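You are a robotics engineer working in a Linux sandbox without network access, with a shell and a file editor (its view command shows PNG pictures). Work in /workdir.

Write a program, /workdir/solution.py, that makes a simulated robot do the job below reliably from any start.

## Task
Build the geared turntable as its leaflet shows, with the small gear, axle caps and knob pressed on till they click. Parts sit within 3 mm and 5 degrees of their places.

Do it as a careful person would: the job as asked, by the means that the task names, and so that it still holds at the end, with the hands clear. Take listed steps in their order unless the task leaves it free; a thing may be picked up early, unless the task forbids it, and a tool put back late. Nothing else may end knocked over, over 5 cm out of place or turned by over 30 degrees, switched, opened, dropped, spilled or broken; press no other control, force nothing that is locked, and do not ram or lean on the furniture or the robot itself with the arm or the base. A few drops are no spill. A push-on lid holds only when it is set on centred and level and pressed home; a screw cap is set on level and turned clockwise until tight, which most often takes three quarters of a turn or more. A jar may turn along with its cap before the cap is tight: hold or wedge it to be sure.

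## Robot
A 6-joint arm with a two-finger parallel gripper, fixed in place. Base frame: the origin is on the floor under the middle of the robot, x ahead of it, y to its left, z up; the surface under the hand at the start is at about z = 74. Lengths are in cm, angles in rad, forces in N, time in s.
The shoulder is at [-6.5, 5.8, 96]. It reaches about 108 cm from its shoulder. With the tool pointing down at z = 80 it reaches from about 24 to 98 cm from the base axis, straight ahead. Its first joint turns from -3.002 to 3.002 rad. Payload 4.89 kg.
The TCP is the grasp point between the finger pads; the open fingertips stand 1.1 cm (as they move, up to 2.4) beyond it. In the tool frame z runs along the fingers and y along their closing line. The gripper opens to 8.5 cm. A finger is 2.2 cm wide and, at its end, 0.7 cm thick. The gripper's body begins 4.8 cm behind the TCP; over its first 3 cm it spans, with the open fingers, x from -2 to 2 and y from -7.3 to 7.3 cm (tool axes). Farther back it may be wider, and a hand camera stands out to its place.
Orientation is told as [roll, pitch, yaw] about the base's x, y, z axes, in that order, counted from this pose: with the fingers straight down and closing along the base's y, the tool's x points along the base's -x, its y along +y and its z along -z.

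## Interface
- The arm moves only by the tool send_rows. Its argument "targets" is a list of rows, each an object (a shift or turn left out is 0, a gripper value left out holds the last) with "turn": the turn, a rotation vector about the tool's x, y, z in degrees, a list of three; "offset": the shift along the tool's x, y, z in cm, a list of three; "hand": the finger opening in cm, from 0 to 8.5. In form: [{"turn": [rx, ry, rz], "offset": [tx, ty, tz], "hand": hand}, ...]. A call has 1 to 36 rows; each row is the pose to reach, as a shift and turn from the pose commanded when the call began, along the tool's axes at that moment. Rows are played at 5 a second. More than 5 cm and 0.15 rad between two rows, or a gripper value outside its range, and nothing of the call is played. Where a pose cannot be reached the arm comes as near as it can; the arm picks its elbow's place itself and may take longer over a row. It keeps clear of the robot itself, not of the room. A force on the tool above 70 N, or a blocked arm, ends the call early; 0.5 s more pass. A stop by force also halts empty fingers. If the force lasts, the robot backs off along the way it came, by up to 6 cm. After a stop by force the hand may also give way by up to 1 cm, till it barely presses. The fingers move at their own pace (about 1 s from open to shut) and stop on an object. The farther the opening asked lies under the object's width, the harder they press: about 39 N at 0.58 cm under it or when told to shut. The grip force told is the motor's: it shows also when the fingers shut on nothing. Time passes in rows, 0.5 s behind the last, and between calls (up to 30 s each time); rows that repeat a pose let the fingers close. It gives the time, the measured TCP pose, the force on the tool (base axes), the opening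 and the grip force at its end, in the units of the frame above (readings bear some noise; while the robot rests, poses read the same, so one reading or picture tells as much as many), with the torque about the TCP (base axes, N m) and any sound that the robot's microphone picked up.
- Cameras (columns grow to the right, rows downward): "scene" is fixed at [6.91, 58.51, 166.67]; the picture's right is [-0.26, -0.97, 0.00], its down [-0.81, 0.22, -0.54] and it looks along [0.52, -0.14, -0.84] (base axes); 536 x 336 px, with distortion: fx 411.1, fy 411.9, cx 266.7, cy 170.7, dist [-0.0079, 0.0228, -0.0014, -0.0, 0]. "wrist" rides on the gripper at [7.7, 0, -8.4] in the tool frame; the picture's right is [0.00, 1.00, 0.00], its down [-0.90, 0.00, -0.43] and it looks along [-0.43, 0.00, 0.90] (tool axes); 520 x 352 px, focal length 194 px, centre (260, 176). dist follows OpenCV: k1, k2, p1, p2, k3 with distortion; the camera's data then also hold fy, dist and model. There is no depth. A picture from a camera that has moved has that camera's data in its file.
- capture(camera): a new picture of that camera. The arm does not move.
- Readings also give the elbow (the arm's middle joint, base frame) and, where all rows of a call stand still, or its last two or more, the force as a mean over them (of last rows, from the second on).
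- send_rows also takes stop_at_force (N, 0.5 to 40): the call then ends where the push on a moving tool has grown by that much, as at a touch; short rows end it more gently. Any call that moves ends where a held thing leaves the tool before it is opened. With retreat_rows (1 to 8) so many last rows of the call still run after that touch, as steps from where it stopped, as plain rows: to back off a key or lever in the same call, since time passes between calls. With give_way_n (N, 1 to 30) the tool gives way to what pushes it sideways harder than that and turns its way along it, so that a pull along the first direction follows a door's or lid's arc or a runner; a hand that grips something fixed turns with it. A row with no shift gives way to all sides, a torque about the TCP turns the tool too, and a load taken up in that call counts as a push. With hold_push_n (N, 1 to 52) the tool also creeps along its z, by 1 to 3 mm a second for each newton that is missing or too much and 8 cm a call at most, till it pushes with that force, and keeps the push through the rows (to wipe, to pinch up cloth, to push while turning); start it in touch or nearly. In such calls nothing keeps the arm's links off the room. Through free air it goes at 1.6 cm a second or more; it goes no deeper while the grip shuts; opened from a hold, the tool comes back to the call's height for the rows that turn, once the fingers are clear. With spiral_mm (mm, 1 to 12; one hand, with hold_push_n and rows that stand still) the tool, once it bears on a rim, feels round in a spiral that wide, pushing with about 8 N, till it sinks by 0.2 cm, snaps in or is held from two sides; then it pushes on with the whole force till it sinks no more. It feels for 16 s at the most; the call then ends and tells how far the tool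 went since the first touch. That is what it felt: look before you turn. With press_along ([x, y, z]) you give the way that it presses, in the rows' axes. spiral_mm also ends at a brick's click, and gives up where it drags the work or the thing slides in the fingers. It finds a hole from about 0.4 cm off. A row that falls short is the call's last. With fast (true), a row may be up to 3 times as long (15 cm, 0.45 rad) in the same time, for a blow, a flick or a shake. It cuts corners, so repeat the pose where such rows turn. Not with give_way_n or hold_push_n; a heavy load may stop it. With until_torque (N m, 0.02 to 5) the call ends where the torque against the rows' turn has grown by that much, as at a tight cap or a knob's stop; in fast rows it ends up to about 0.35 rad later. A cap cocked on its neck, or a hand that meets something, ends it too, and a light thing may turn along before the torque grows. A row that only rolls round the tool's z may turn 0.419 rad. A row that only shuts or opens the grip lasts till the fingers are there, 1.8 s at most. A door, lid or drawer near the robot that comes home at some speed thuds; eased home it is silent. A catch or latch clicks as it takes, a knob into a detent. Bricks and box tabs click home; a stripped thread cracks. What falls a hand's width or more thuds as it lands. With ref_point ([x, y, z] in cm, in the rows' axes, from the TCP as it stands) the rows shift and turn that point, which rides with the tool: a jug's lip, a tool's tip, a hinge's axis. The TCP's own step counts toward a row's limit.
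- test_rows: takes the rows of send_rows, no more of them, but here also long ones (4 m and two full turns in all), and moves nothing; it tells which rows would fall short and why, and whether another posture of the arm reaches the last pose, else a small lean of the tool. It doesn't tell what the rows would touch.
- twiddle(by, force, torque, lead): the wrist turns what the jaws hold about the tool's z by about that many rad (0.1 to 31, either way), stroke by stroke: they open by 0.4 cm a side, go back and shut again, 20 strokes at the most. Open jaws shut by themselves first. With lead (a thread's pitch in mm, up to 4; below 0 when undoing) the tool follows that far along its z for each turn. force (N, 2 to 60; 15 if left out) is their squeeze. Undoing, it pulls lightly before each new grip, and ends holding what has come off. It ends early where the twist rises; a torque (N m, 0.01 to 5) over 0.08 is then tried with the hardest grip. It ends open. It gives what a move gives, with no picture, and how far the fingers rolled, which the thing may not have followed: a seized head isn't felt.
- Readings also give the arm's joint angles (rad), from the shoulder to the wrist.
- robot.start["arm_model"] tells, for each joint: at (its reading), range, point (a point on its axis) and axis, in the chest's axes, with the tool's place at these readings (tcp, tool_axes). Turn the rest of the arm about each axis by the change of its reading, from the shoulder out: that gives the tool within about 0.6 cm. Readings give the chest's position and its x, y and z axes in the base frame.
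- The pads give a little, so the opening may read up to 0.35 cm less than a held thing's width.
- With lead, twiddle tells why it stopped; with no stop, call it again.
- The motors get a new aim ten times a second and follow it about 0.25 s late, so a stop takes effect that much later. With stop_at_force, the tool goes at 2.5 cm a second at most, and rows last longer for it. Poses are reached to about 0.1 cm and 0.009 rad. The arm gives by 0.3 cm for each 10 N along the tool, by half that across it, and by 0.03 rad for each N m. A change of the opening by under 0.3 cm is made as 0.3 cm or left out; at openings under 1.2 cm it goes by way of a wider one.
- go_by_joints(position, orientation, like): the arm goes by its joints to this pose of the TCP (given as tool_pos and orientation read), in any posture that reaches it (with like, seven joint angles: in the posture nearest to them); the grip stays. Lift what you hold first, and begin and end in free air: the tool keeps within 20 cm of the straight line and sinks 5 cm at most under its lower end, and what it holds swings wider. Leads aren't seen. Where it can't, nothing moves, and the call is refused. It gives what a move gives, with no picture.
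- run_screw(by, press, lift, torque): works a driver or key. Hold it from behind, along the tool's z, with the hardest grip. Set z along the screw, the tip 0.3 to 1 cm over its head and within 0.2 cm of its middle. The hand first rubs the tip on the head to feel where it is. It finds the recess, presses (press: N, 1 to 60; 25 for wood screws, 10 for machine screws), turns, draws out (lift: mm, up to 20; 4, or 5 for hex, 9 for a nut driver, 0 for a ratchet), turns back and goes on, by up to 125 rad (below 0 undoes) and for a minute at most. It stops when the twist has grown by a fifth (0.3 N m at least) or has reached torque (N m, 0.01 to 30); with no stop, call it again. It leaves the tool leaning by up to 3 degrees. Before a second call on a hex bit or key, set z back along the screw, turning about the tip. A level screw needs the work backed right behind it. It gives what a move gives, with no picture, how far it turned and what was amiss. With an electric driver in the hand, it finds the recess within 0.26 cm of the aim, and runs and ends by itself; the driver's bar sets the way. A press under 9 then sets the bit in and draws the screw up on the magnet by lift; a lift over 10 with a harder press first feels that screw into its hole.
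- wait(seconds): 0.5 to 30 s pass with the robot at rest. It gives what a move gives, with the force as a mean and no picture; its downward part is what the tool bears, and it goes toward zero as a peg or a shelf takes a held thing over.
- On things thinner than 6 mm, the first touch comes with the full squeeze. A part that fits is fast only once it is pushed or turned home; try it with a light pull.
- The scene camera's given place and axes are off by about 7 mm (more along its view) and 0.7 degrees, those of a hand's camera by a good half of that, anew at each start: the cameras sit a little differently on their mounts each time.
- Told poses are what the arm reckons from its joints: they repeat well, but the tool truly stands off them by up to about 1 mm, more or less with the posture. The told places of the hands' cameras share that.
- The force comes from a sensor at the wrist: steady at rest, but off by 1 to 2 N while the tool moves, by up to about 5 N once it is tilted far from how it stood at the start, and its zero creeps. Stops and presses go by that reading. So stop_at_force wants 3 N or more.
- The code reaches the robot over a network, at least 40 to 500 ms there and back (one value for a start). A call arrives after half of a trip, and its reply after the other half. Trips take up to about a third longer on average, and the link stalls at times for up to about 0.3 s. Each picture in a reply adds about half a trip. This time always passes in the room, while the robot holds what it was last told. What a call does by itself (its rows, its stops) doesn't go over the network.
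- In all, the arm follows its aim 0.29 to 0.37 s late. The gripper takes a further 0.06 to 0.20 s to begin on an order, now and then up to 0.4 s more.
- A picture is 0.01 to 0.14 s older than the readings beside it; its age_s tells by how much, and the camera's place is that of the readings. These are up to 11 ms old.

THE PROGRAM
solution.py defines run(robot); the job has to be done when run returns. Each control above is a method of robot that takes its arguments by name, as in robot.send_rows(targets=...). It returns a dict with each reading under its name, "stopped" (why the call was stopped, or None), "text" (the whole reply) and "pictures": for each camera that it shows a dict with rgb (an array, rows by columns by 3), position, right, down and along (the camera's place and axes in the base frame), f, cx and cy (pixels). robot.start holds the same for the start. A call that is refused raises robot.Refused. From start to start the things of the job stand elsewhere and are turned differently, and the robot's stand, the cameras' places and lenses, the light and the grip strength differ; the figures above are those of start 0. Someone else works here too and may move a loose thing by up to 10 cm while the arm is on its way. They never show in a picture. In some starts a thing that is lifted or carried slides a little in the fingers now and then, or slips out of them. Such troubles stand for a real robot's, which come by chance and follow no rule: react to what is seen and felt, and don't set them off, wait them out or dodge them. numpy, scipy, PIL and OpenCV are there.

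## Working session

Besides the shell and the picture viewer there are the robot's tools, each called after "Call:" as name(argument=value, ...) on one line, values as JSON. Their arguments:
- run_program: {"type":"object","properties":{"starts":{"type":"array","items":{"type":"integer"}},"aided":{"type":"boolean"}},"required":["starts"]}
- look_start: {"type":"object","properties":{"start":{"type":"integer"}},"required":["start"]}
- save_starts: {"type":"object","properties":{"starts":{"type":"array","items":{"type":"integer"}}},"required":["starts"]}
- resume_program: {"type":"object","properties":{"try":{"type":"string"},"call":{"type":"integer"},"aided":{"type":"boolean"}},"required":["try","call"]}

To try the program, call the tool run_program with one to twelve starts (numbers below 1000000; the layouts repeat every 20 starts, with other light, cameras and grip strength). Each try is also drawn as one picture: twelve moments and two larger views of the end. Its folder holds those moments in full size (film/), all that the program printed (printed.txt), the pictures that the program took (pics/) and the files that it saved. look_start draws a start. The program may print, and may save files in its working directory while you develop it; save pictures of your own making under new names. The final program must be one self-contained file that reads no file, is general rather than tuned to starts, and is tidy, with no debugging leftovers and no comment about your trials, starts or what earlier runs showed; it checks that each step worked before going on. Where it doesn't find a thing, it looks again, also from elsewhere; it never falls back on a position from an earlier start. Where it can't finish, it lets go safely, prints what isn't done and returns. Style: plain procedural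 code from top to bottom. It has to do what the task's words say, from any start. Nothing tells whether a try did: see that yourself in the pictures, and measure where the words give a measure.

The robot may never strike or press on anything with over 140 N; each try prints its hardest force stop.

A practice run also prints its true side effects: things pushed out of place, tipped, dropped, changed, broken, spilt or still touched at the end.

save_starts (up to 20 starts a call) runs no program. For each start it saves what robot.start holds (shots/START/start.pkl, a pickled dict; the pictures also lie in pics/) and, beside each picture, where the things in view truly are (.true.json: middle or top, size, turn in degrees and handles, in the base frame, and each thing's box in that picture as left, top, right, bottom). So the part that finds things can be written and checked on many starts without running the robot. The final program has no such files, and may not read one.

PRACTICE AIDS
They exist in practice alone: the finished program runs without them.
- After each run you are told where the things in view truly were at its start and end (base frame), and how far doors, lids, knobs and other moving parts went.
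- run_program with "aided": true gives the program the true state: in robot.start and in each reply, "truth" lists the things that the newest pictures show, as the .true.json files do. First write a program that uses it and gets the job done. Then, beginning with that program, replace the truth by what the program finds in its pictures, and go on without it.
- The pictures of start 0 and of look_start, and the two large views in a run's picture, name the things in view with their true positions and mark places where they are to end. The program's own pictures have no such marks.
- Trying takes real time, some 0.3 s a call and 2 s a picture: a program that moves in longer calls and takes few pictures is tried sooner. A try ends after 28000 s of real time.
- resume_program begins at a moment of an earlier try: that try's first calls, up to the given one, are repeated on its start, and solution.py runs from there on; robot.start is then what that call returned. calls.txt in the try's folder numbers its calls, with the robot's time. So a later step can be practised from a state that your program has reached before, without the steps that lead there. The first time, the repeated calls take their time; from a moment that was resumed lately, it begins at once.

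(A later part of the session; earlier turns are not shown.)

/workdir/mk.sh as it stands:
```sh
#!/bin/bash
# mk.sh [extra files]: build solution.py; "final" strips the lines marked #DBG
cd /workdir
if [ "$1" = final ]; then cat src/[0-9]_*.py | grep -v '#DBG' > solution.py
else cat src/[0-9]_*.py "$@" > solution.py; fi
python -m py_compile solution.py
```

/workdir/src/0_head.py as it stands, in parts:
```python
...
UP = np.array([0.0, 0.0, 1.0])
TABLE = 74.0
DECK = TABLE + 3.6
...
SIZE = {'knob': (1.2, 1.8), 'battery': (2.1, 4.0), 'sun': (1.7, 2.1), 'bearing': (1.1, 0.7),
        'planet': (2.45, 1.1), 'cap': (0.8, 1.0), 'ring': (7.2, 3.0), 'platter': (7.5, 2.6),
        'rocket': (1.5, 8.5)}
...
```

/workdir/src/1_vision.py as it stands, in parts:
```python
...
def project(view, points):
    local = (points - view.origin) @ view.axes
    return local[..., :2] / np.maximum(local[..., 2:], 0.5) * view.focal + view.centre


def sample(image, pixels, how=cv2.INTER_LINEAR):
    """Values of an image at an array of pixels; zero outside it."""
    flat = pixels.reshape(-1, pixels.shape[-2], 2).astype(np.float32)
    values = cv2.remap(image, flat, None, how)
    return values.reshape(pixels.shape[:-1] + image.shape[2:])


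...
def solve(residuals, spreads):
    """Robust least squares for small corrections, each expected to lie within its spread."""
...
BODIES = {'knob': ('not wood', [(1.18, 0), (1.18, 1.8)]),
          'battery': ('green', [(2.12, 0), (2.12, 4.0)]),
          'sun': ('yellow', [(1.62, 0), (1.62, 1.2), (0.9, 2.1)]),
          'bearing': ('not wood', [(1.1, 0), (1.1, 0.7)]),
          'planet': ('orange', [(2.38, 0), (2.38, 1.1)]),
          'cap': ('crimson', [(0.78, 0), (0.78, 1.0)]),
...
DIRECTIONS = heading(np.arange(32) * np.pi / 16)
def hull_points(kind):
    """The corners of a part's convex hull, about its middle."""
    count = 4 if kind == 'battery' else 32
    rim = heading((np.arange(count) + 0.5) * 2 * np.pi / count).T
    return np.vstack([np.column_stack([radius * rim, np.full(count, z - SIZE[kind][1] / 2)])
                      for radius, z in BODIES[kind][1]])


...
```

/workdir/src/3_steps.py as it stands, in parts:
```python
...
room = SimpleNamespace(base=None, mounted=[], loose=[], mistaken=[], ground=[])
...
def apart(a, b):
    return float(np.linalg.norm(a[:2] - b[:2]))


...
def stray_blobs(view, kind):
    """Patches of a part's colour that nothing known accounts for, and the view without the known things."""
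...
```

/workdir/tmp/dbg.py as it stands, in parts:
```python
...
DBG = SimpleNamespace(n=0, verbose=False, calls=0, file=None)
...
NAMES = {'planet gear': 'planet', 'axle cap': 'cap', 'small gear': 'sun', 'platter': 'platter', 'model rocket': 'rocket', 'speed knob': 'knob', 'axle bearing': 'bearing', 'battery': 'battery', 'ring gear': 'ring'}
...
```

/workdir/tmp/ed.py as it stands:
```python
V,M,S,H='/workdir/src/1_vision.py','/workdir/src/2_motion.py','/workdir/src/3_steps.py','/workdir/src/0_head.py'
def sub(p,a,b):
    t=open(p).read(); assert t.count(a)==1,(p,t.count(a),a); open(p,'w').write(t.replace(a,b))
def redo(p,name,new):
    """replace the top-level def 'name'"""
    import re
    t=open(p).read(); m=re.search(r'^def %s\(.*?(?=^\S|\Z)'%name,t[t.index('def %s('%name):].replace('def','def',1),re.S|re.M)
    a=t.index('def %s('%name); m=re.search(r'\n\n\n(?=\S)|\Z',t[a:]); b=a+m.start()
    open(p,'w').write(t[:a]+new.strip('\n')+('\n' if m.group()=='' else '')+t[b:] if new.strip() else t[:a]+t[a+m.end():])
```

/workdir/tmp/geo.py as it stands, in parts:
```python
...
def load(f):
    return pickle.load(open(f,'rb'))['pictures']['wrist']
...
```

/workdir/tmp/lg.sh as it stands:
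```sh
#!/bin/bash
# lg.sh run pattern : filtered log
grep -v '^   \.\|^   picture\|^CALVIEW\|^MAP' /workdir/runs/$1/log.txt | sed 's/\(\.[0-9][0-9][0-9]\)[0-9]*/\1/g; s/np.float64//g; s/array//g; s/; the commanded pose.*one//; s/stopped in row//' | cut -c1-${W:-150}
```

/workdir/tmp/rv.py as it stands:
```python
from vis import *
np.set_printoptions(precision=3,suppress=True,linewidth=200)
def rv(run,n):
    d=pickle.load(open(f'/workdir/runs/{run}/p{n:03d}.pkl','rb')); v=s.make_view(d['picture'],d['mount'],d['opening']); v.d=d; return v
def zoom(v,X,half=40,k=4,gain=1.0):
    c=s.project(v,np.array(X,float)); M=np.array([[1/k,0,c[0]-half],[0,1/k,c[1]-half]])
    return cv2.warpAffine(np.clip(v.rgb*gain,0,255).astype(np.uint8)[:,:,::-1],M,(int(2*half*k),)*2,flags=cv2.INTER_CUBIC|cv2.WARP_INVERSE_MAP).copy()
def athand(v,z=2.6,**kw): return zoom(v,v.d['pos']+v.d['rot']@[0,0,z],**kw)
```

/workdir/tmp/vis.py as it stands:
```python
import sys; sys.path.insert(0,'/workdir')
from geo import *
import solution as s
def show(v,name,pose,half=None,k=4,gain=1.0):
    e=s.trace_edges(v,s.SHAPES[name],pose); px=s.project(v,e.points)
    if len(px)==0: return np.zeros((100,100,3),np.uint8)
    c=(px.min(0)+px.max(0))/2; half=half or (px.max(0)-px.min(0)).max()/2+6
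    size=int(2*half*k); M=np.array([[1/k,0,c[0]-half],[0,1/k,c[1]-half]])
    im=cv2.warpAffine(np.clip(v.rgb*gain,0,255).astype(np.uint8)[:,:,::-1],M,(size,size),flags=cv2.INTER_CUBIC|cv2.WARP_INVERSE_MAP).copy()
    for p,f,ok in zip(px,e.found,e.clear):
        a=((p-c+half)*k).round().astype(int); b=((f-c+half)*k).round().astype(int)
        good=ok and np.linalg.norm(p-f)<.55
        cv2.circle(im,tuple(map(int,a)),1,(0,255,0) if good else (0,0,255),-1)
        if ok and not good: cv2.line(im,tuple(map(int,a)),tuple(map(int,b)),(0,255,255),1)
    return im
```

```bash
cd /workdir; F='place cost\|^ base\|^ aligned\|LOWERED\|SPIRAL\|ON TOP\|PRESS\|in hand'; W=150 tmp/lg.sh 019_start15 | sed -n '/OWN DROP bearing/,$p' | grep -v "$F" | head -42; echo ======; W=150 tmp/lg.sh 019_start19 | sed -n '/OWN DROP knob/,$p' | grep -v "$F" | head -30; grep -n -B7 -A3 "above 70\|over 70\|force on the tool.*70" runs/019_start19/log.txt | cut -c1-200 | head -30
```

```text
OWN DROP bearing [53.755 48.87 ] s 0.991 lean -0.6
SETBACK bearing it slipped out of the fingers
SEEK bearing [68.98  49.871 74.     0.   ] [68.995 49.871 74.     0.   ] True 0.9
TAKE bearing [68.995 49.871 74.     0.   ] yaw 0.669 lean 0.0 gap 1.174
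 near [0.024 0.016 0.    0.   ] 0.95
 gripped [ 0.011 -0.025 -0.   ] 0.0 0.9 w 2.16
 CHECK bearing [0.027 0.024 0.    0.   ] 0.725
 TRUE [(([0.01, 0.04]), -97.0, 0, (0.0), 78.1)]
SEEK bearing [88.175 49.876 74.     0.   ] [89.045 49.727 74.     0.   ] False 0.2
SEEK bearing [70.419 65.49  74.     0.   ] [71.121 66.459 74.     0.   ] False 0.312
SEEK bearing [89.395 48.536 74.     0.   ] [90.21  47.741 74.     0.   ] False 0.3
SEEK bearing [91.209 46.689 74.     0.   ] [92.855 46.657 74.     0.   ] False 0.362
SEEK bearing [83.728 53.5   74.     0.   ] [82.923 54.242 74.     0.   ] False 0.387
SEEK bearing [66.165 71.615 74.     0.   ] [67.035 71.52  74.     0.   ] True 0.262
SEEK bearing [68.248 69.515 74.     0.   ] [67.352 70.324 74.     0.   ] False 0.237
SEEK bearing [-3.838 49.621 74.     0.   ] [-4.692 48.411 74.     0.   ] False 0.312
SEEK bearing [38.595  2.417 74.     0.   ] [38.595  2.417 74.     0.   ] False 0.0
SEEK bearing [ 4.7   41.257 74.     0.   ] [ 3.611 40.109 74.     0.   ] False 0.275
SEEK bearing [35.881  6.8   74.     0.   ] [35.091  5.468 74.     0.   ] False 0.275
SEEK bearing [93.852 43.508 74.     0.   ] [93.593 43.31  74.     0.   ] False 0.412
SEEK bearing [73.488 64.044 74.     0.   ] [72.334 65.089 74.     0.   ] False 0.337
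SEEK bearing [70.273 68.485 74.     0.   ] [70.816 67.751 74.     0.   ] False 0.412
SEEK bearing [74.452 62.882 74.     0.   ] [73.224 64.166 74.     0.   ] False 0.362
SEEK bearing [79.102 58.269 74.     0.   ] [80.285 58.132 74.     0.   ] False 0.387
SEEK bearing [70.584 65.136 74.     0.   ] [71.051 66.513 74.     0.   ] False 0.287
SEEK bearing [76.275 61.122 74.     0.   ] [75.204 62.076 74.     0.   ] False 0.225
SEEK bearing [81.456 55.77  74.     0.   ] [82.072 55.113 74.     0.   ] False 0.275
SEEK bearing [85.926 47.896 74.     0.   ] [85.346 46.288 74.     0.   ] False 0.3
SEEK bearing [-4.269 49.058 74.     0.   ] [-4.457 48.613 74.     0.   ] True 0.287
SEEK bearing [38.53   2.446 74.     0.   ] [38.53   2.446 74.     0.   ] False 0.0
SEEK bearing [66.112 71.587 74.     0.   ] [66.292 71.442 74.     0.   ] True 0.312
TAKE bearing [66.292 71.442 74.     0.   ] yaw 1.494 lean 0.25 gap -0.595
SETBACK bearing it is out of reach
SEEK bearing [66.232 71.416 74.     0.   ] [67.686 69.99  74.     0.   ] True 0.256
SEEK bearing [84.723 52.381 74.     0.   ] [83.868 53.248 74.     0.   ] False 0.425
TAKE bearing [83.868 53.248 74.     0.   ] yaw -0.150 lean 0.35 gap 1.167
 near [-0.216  0.403  0.     0.   ] 0.225
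SETBACK bearing it does not stand where it was seen
SEEK bearing [66.631 72.133 74.     0.   ] [67.04  71.701 74.     0.   ] True 0.35
TAKE bearing [67.04  71.701 74.     0.   ] yaw 1.115 lean 0.25 gap -0.885
SETBACK bearing it is out of reach
SEEK bearing [66.944 71.622 74.     0.   ] [67.046 71.7   74.     0.   ] True 0.4
======
OWN DROP knob [44.872 29.695] s 0.0 lean -0.3
SETBACK knob it slipped out of the fingers
DECK SEARCH knob [57.012 34.791 77.6    0.905] 0.263
DECK SEARCH knob [51.156 29.002 77.6    0.905] 0.333
SEEK knob [ 62.167 -17.896  74.      0.   ] [ 61.452 -16.824  74.      0.   ] False 0.194
SEEK knob [48.362 28.835 74.     0.   ] [48.455 28.802 74.     0.   ] True 0.319
TAKE knob [48.455 28.802 74.     0.   ] yaw -0.653 lean 0.0 gap 0.172
 near [0.08  0.158 0.    0.   ] 0.25
SETBACK knob it does not stand where it was seen
DECK SEARCH knob [56.915 25.706 77.6    0.905] 0.263
DECK SEARCH knob [47.162 21.444 77.6    0.905] 0.277
SEEK knob [37.272 -5.06  74.     0.   ] [37.129 -4.215 74.     0.   ] False 0.138
SEEK knob [74.018 39.938 74.     0.   ] [75.603 40.79  74.     0.   ] False 0.138
SEEK knob [26.421 -7.156 74.     0.   ] [24.816 -7.873 74.     0.   ] False 0.216
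SEEK knob [15.386 29.485 74.     0.   ] [15.924 31.005 74.     0.   ] False 0.138
SEEK knob [ 4.479 39.409 74.     0.   ] [ 4.677 39.2   74.     0.   ] True 0.25
SEEK knob [ 4.389 39.57  74.     0.   ] [ 5.788 41.168 74.     0.   ] True 0.222
SEEK knob [ 4.511 39.41  74.     0.   ] [ 4.393 39.572 74.     0.   ] False 0.291
SEEK knob [ 5.712 38.24  74.     0.   ] [ 4.431 39.501 74.     0.   ] False 0.305
SEEK knob [48.529 28.723 74.     0.   ] [48.471 28.857 74.     0.   ] True 0.319
TAKE knob [48.471 28.857 74.     0.   ] yaw -0.653 lean 0.0 gap 0.191
 near [0.115 0.095 0.    0.   ] 0.291
SETBACK knob it does not stand where it was seen
DECK SEARCH knob [56.776 25.782 77.6    0.905] 0.263
DECK SEARCH knob [45.827 19.518 77.6    0.905] 0.291
STRAY knob [55.783 42.88  74.38 ] [-0.051 -0.447  0.893] 0.540 3
 TRUE []
SEEK knob [77.689 37.059 74.     0.   ] [77.464 37.436 74.     0.   ] False 0.194
SEEK knob [37.222 -5.155 74.     0.   ] [36.984 -4.264 74.     0.   ] False 0.125
SEEK knob [ 62.151 -17.956  74.      0.   ] [ 61.746 -17.138  74.      0.   ] False 0.194
```

```bash
cd /workdir; F='place cost\|^ base\|^ aligned\|LOWERED\|SPIRAL\|ON TOP\|PRESS\|in hand'; W=150 tmp/lg.sh 019_start18 | sed -n '/OWN DROP cap/,$p' | grep -v "$F" | sed -n '12,42p'; echo ======; W=150 tmp/lg.sh 019_start4 | sed -n '/OWN DROP sun/,/CHECK sun/p' | grep  "OWN\|STRAY\|TRUE\|RIGHT\|DRAG" | head -40
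```

```text
RIGHT cap [58.307  3.775 80.319] 2.290 0.5 -0.947 0.589
 gripped stray [ 0.013 -0.005 -0.019] 1.79
PUT DOWN cap [70. 10.] 0.754 -0.947
STRAY cap [70.053 10.238 74.732] [-0.027  0.411 -0.911] 0.368 3
 TRUE [(([0.05, 0.06]), -27.0, 0, (-0.73), 74.5)]
 flat True [70.071 10.249 74.     0.   ] 0.979 [0. 0. 1.]
TAKE cap [70.071 10.249 74.     0.   ] yaw 0.158 lean 0.0 gap 2.0
 near [-0.007 -0.022  0.     0.   ] 1.0
 gripped [ 0.018 -0.043 -0.   ] 0.0 0.909 w 1.57
 CHECK cap [ 0.02  -0.011  0.     0.   ] 0.916
 TRUE [(([-0.1 ,  0.06]), 53.0, 0, (0.0), 79.4)]
SEEK cap [31.053 36.602 74.     0.   ] [31.051 36.578 74.     0.   ] True 0.937
TAKE cap [31.051 36.578 74.     0.   ] yaw 0.970 lean 0.0 gap 2.0
 near [ 0.028 -0.041  0.     0.   ] 0.958
 gripped [-0.044 -0.054  0.   ] 0.0 0.941 w 1.57
OWN DROP cap [31.152 36.548] s 0.0 lean 0.1
SETBACK cap it slipped out of the fingers
SEEK cap [42.797 35.979 74.     0.   ] [42.767 35.951 74.     0.   ] True 0.937
STRAY cap [42.712 35.934 74.804] [-0.271 -0.339  0.901] 0.517 3
 TRUE [(([-0.01,  0.07]), -33.0, 180, (-0.8), 74.5)]
 flat True [42.75  35.943 74.     0.   ] 0.958 [-0.  0. -1.]
RIGHT cap [41.88  35.119 77.114] 0.774 0.5 -1.070 2.0
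 gripped stray [-0.02   0.071  0.186] 0.0
SETBACK cap the grip missed
SEEK cap [42.825 36.587 74.     0.   ] [42.844 36.576 74.     0.   ] True 0.937
STRAY cap [42.811 36.531 74.818] [ 0.232  0.362 -0.903] 0.401 3
 TRUE [(([-0.01,  0.07]), -36.0, 180, (-0.82), 74.5)]
 flat True [42.9   36.531 74.     0.   ] 0.895 [-0. -0. -1.]
RIGHT cap [41.984 35.711 77.128] 0.781 0.5 -1.070 2.0
 gripped stray [-0.024 -0.021  0.172] 0.0
SETBACK cap the grip missed
======
OWN DROP sun [69.66  47.305] s 0.0 lean 0.1
STRAY sun [66.323 47.031 75.793] [ 0.56  -0.059  0.827] 0.341 3
 TRUE [(([-0.22, -0.03]), -104.0, 180, (-1.79), 75.0)]
RIGHT sun [66.323 47.031 77.543] 3.012 0.0 -0.597 2.0
PUT DOWN sun [50. 46.] 0.407 -0.597
STRAY sun [48.824 45.746 75.068] [ 0.267 -0.081 -0.96 ] 0.343 3
 TRUE [(([-0.12, -0.05]), 105.0, 180, (-1.07), 75.0)]
RIGHT sun [49.384 45.589 76.745] 2.868 0.25 -1.038 2.0
PUT DOWN sun [40. 38.] 0.440 -1.038
STRAY sun [38.838 37.251 75.068] [ 0.29  -0.125 -0.949] 0.362 3
 TRUE [(([-0.14, -0.05]), -11.0, 180, (-1.07), 75.0)]
RIGHT sun [39.375 37.028 76.745] 2.748 0.25 -0.999 2.0
PUT DOWN sun [40. 38.] 0.640 -0.999
STRAY sun [38.375 36.595 75.881] [-0.399 -0.021  0.917] 0.320 3
 TRUE [(([0.13, 0.  ]), -134.0, 180, (-1.88), 75.0)]
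RIGHT sun [38.375 36.595 77.631] 0.046 0.0 -0.411 2.0
PUT DOWN sun [38. 36.] 0.844 -0.411
STRAY sun [37.48  35.289 75.773] [0.534 0.018 0.845] 0.350 3
 TRUE []
RIGHT sun [37.48  35.289 77.523] 3.192 0.0 -0.563 2.0
PUT DOWN sun [38. 36.] 0.844 -0.563
STRAY sun [38.018 35.414 75.813] [ 0.493 -0.08   0.866] 0.363 3
 TRUE [(([-0.22, -0.01]), 139.0, 180, (-1.81), 75.0)]
RIGHT sun [38.018 35.414 77.563] -0.164 0.0 0.5 2.0
PUT DOWN sun [38. 36.] 0.844 0.5
STRAY sun [38.697 37.184 75.065] [ 0.24  -0.12  -0.963] 0.344 3
 TRUE [(([-0.1 ,  0.02]), -164.0, 180, (-1.06), 75.0)]
RIGHT sun [39.222 36.935 76.742] 2.699 0.25 -1.049 2.0
PUT DOWN sun [38. 36.] 0.644 -1.049
STRAY sun [36.8   35.42  75.049] [ 0.277 -0.1   -0.956] 0.444 3
 TRUE []
RIGHT sun [37.349 35.228 76.726] 2.805 0.25 -1.022 2.0
PUT DOWN sun [38. 34.] 0.815 -1.022
STRAY sun [37.33  32.383 75.767] [ 0.568 -0.04   0.822] 0.375 3
 TRUE [(([-0.23, -0.08]), -64.0, 180, (-1.77), 75.0)]
RIGHT sun [37.33  32.383 77.517] 3.051 0.0 -0.605 2.0
PUT DOWN sun [38. 32.] 0.785 -0.605
STRAY sun [36.698 31.202 75.099] [-0.334 -0.016 -0.943] 0.350 3
 TRUE []
RIGHT sun [36.117 31.176 76.775] 0.043 0.25 -0.980 2.0
```

```bash
cd /workdir; python - <<'E'
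import re
L=open('runs/019_start19/log.txt').read().split('\n')
for i,l in enumerate(L):
    if "'stopped'" in l and not re.search('changed by as much|sank|left the tool',l): print(i,l[:260]); print('\n'.join(x[:170] for x in L[i-6:i])); print()
L=open('runs/019_start18/log.txt').read().split('\n')
i=[k for k,l in enumerate(L) if l.startswith('RIGHT cap [41.88')][0]
print('\n'.join(x[:190] for x in L[i:i+12]))
E
cd tmp; python - <<'E'
from rv import *
import re
def pics(run,pat,k,n):
    L=open(f'/workdir/runs/{run}/log.txt').read().split('\n'); i=[j for j,l in enumerate(L) if l.startswith(pat)][k]
    return [int(re.search(r'picture (\d+)',l).group(1)) for l in L[:i] if l.startswith('   picture')][-n:]
ims=[]
for n in pics('019_start4','STRAY sun',0,3): ims.append(zoom(rv('019_start4',n),[66.1,47,75],half=37.5))
for n in pics('019_start4','STRAY sun',1,1): ims.append(zoom(rv('019_start4',n),[48.7,45.7,75],half=37.5))
for n in pics('019_start19','DECK SEARCH',1,3): ims.append(cv2.resize(zoom(rv('019_start19',n),[48.4,28.8,75],half=60),(300,300)))
for n in pics('019_start15','SEEK bearing [68.98',0,2)[:1]: ims.append(cv2.resize(zoom(rv('019_start15',n),[53.5,48.7,78],half=60),(300,300)))
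cv2.imwrite('o.png',np.vstack([np.hstack(ims[:4]),np.hstack(ims[4:])]))
E
```

```text
1448    . 2073.9 [55.64, 17.62, 79.93] [-0.016, -0.003, -1.204] F [0.6, 3.4, -0.1] T [-0.14, -0.09, 0.0] w 4.87 21.8 {'stopped': 'stopped in row 3: the force on the tool passed its limit at 78 N (the readings are from after the stop); the c', 'mean force': [-3.33, 
 base [-0.006  0.047 -0.001  0.   ] 1.0
 teeth sun [-0.005 -0.006  0.1   -0.248] 0.9245283018867925
   . 2063.8 [55.71, 17.5, 82.72] [-0.004, 0.002, -1.206] F [0.0, 0.5, 0.7] T [-0.07, 0.0, -0.01] w 4.84 40.1 
 aligned [ 0.07   0.014  2.72  -2.797]
   . 2067.8 [55.67, 17.48, 80.6] [-0.004, 0.002, -1.206] F [-0.5, 0.3, 0.6] T [-0.03, -0.07, -0.02] w 4.84 39.9 {'stopped': 'stopped in row 16: the force on the tool chan
 LOWERED 0.6004508249987822 None

RIGHT cap [41.88  35.119 77.114] 0.7746775428774915 0.5 -1.0707963267948966 2.0
   . 1042.3 [41.87, 35.15, 86.14] [-0.005, 0.0, 0.775] F [-0.2, -0.5, -0.2] T [0.09, -0.06, 0.01] w 2.88 0.0 
   . 1044.5 [41.87, 35.14, 86.18] [0.007, -0.501, 0.772] F [-0.9, 0.0, -0.5] T [0.09, -0.16, -0.04] w 2.88 0.1 
   . 1048.2 [41.87, 35.08, 79.56] [-0.007, -0.501, 0.779] F [-1.1, -0.1, -0.2] T [0.09, -0.17, -0.03] w 2.88 0.1 
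   . 1050.8 [41.89, 35.19, 77.17] [-0.007, -0.501, 0.779] F [-1.1, -0.2, -0.5] T [0.11, -0.19, -0.03] w 2.88 0.0 
   . 1052.3 [41.86, 35.19, 77.3] [-0.007, -0.503, 0.779] F [-1.6, -0.9, 3.5] T [0.16, -0.16, -0.02] w 0.0 29.4 {'mean force': [-1.55, -0.54, 2.23]}
 gripped stray [-0.02   0.071  0.186] 0.0
   . 1053.5 [41.87, 35.13, 77.26] [-0.007, -0.505, 0.779] F [-1.5, -1.0, 3.0] T [0.17, -0.25, -0.06] w 0.99 0.1 {'mean force': [-1.21, -1.11, 3.48]}
   . 1055.4 [41.92, 35.11, 86.1] [0.0, -0.499, 0.775] F [-0.9, 0.0, -1.1] T [0.13, -0.19, -0.06] w 0.99 0.1 
SETBACK cap the grip missed
   . 1057.0 [41.95, 35.14, 90.68] [0.0, -0.499, 0.775] F [-1.2, 0.1, -0.3] T [0.05, -0.17, -0.07] w 0.99 0.0 
   . 1059.2 [44.12, 37.32, 96.04] [0.0, 0.0, 0.778] F [0.1, 0.0, -0.4] T [0.02, -0.03, -0.01] w 0.0 31.0 
```

View /workdir/tmp/o.png

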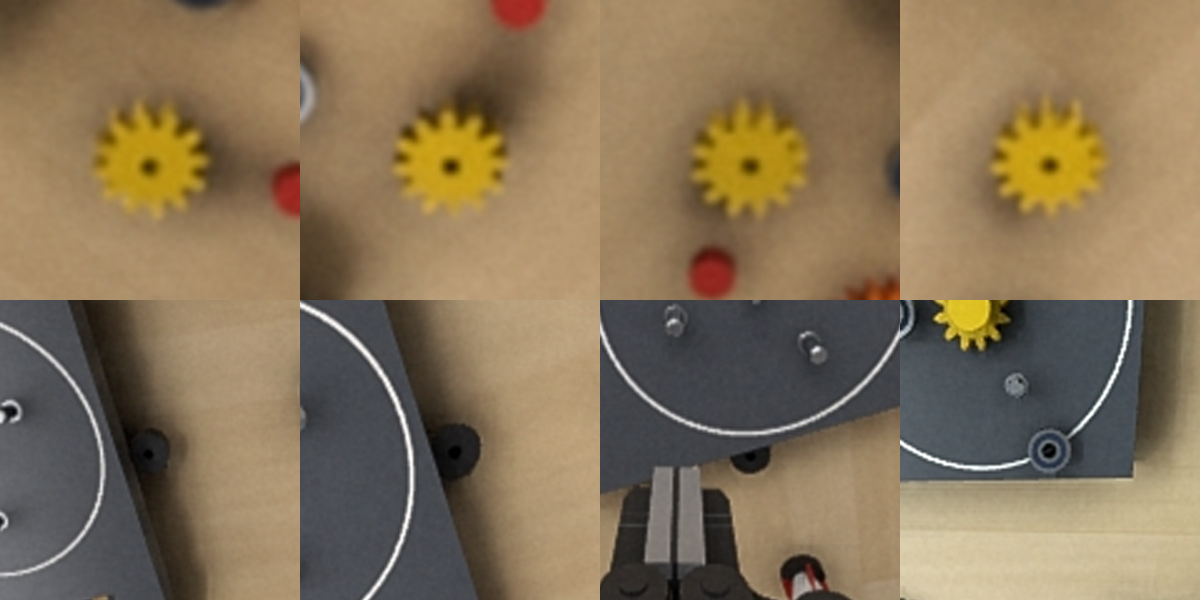

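```bash
cd /workdir; cd tmp; cat > mk_stray.py <<'E'
from rv import *
import re,glob
cases=[]
for run in sorted(glob.glob('/workdir/runs/01[89]_*')+glob.glob('/workdir/runs/02*_*')):
    r=run.split('/')[-1]; L=open(run+'/log.txt').read().split('\n'); seen=set()
    for i,l in enumerate(L):
        if not l.startswith('STRAY'): continue
        kind=l.split()[1]; X=np.array(re.search(r'\[(.*?)\]',l).group(1).split(),float)
        ns=[int(re.search(r'picture (\d+)',x).group(1)) for x in L[:i] if x.startswith('   picture')][-3:]
        S=[];T=[]
        for n in ns:
            v=rv(r,n); s.room.base=v.d['base']; s.room.mounted=v.d['mounted']; s.room.loose=[]
            b,w=s.stray_blobs(v,kind); b=[x for x in b if s.apart(x.place,X)<3+s.SIZE[kind][0]]
            if b: w.rgb=None; w.d=None; S.append((w,min(b,key=lambda x:s.apart(x.place,X))))
            T+=[t for t in v.d['truth'] or [] if s.NAMES.get(t['name'])==kind and s.apart(np.array(t['centre']),X)<1.5]
        if len(S)>1 and T: cases.append((r,ns,kind,S,T[0]))
pickle.dump(cases,open('strays.pkl','wb')); print(len(cases), cases[0][4])
E
python mk_stray.py
cat > e5.py <<'E'
from ed import *
redo(V,'fit_stray','''
def resting_tilts(kind):
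    """The tilts at which a part lies still on a level top."""
    rise = np.diff(BODIES[kind][1], axis=0)
    return [0.0, *np.arctan2(rise[:, 1], rise[:, 0]), np.pi]


def fit_stray(kind, sightings):
    """Fit a part's hull to its outlines in several views, given as (view, blob).

    Gives its middle, its axes and the misfit in pixels. A pose in which it rests on the table or
    the deck is preferred, unless another fits much better.
    """
    hull, outlines = hull_points(kind), []
    for view, blob in sightings:
        reach = blob.pixels @ DIRECTIONS
        beyond = blob.pixels[reach.argmax(0)] + 2 * DIRECTIONS.T
        outlines.append((view, reach.max(0), sample(view.free, beyond[None], cv2.INTER_NEAREST)[0] > 0))

    def gaps(middle, rotation, bloom):
        points = middle + rotation.apply(hull)
        return np.concatenate([((project(view, points) @ DIRECTIONS).max(0) + bloom - reach)[shown]
                               for view, reach, shown in outlines])

    starts = [(tilt, 0.3) for tilt in np.radians([10, 50, 90, 130, 170])]
    starts += [(tilt, 0.0) for tilt in resting_tilts(kind) if kind not in ('platter', 'rocket')]
    fits = []
    for tilt, play in starts:
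        for yaw in np.arange(6) * np.pi / 3:
            middle = np.mean([blob.place for _, blob in sightings], 0)
            rotation = Rotation.from_euler('yz', [tilt, yaw])
            for _ in range(2):
                x = solve(lambda x: gaps(middle + x[:3], Rotation.from_rotvec(x[3:6]) * rotation, x[6]),
                          [2.0, 2.0, 2.0, play, play, 0.3, 0.3])
                middle, rotation = middle + x[:3], Rotation.from_rotvec(x[3:6]) * rotation
            error = np.minimum(np.abs(gaps(middle, rotation, x[6])), 3).mean()
            foot = middle[2] + rotation.apply(hull)[:, 2].min()
            afloat = min(foot - TABLE, foot - DECK, key=abs)
            if not play and abs(afloat) < 0.5:
                fits.append((error + 0.3 * abs(afloat), middle - afloat * UP, rotation.as_matrix(), error))
            else:
                fits.append(((1.6 if play else 1.2) * error + 0.25, middle, rotation.as_matrix(), error))
    log_fits(fits)  #DBG
    return min(fits, key=lambda fit: fit[0])[1:]
''')
E
python e5.py; cat >> dbg.py <<'E'


def log_fits(fits):
    DBG.fits = fits
E
cd ..; ./mk.sh tmp/dbg.py tmp/exp6.py; cd tmp; cat > t_stray.py <<'E'
from rv import *
from multiprocessing import Pool
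cases=pickle.load(open('strays.pkl','rb'))
def one(c):
    r,ns,kind,S,T=c
    m,a,e=s.fit_stray(kind,S); tilt=np.degrees(np.arccos(np.clip(a[2,2],-1,1))); tt=T['tilt']
    fold=lambda t: t if kind in('sun','rocket') else min(t,180-t)
    bad=abs(fold(tilt)-fold(tt))>12 or np.linalg.norm(m-T['centre'])>.45
    f=sorted(s.DBG.fits,key=lambda f:f[0]); alt=[x for x in f if abs(fold(np.degrees(np.arccos(np.clip(x[2][2,2],-1,1))))-fold(tilt))>20]
    return kind,bad,f'{r} {ns[0]} {kind} true {tt} z{T["centre"][2]} fit {tilt:.0f} d{(m-T["centre"]).round(2)} e{e:.2f} c{f[0][0]:.2f} next {alt[0][0] if alt else 9:.2f}',(alt[0][0] if alt else 9)-f[0][0]
import os; os.environ['OMP_NUM_THREADS']='1'
with Pool(os.cpu_count()) as p: R=p.map(one,cases)
import collections
print(collections.Counter((k,bool(b)) for k,b,_,_ in R))
for k,b,t,mg in R:
    if b or mg<.08: print('BAD' if b else 'thin',t)
E
time python t_stray.py
```

```text
128 {'name': 'battery', 'centre': [58.9, 48.7, 75.5], 'size': [3.0, 3.0, 4.0], 'yaw': 35.0, 'tilt': 90, 'foot_top_z': [74.0, 77.0]}
Counter({('cap', False): 32, ('sun', False): 24, ('battery', False): 20, ('knob', False): 12, ('planet', False): 11, ('bearing', False): 8, ('ring', False): 6, ('cap', True): 6, ('platter', False): 3, ('rocket', True): 3, ('rocket', False): 3})
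BAD 018_start16 153 rocket true 94 z75.3 fit 102 d[ 0.06 -0.03  0.47] e0.58 c1.18 next 2.90
thin 018_start18 163 cap true 90 z78.4 fit 90 d[ 0.16 -0.09 -0.02] e1.06 c1.13 next 1.13
thin 019_start14 114 cap true 0 z74.5 fit 0 d[ 0.01 -0.04  0.  ] e0.90 c0.97 next 0.98
BAD 019_start14 155 rocket true 94 z75.3 fit 107 d[-0.14  0.21  0.59] e0.84 c1.60 next 3.05
BAD 019_start17 122 cap true 0 z78.1 fit 90 d[0.08 0.1  0.28] e0.88 c0.93 next 1.21
thin 019_start18 120 cap true 0 z74.5 fit 0 d[-0.04 -0.07  0.  ] e0.54 c0.58 next 0.66
thin 019_start18 132 cap true 180 z74.5 fit 180 d[ 0.05 -0.05  0.  ] e0.67 c0.76 next 0.79
BAD 019_start18 137 cap true 180 z74.5 fit 90 d[ 0.04 -0.07  0.28] e0.67 c0.67 next 0.73
BAD 019_start18 147 cap true 180 z74.5 fit 90 d[ 0.09 -0.04  0.28] e0.74 c0.74 next 0.81
BAD 019_start18 157 cap true 180 z74.5 fit 90 d[ 0.12 -0.04  0.28] e0.75 c0.77 next 0.79
BAD 019_start18 167 cap true 180 z74.5 fit 90 d[ 0.05 -0.03  0.28] e0.75 c0.76 next 0.81
BAD 019_start18 177 cap true 180 z74.5 fit 90 d[ 0.11 -0.02  0.28] e0.60 c0.61 next 0.71
thin 019_start18 182 cap true 180 z74.5 fit 180 d[ 0.04 -0.06  0.  ] e0.59 c0.68 next 0.70
thin 019_start18 185 cap true 86 z74.8 fit 90 d[ 0.18  0.   -0.02] e0.66 c0.67 next 0.70
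BAD 019_start18 227 rocket true 94 z75.3 fit 98 d[ 0.01 -0.09  0.56] e0.74 c1.44 next 3.18
thin 019_start19 346 cap true 0 z74.5 fit 0 d[-0.11 -0.06  0.  ] e0.75 c0.79 next 0.84
thin 019_start4 152 cap true 86 z74.8 fit 90 d[ 0.04 -0.03 -0.02] e0.98 c1.02 next 1.07
real	0m17.218s
user	0m33.417s
sys	0m0.200s
```

```bash
cd /workdir && ls && cat mk.sh && wc -l src/*
```

```text
__pycache__
mk.sh
pics
runs
shots
solution.py
src
start0
tmp
#!/bin/bash
# mk.sh [extra files]: build solution.py; "final" strips the lines marked #DBG
cd /workdir
if [ "$1" = final ]; then cat src/[0-9]_*.py | grep -v '#DBG' > solution.py
else cat src/[0-9]_*.py "$@" > solution.py; fi
python -m py_compile solution.py
   60 src/0_head.py
  535 src/1_vision.py
  147 src/2_motion.py
  834 src/3_steps.py
 1576 total
```

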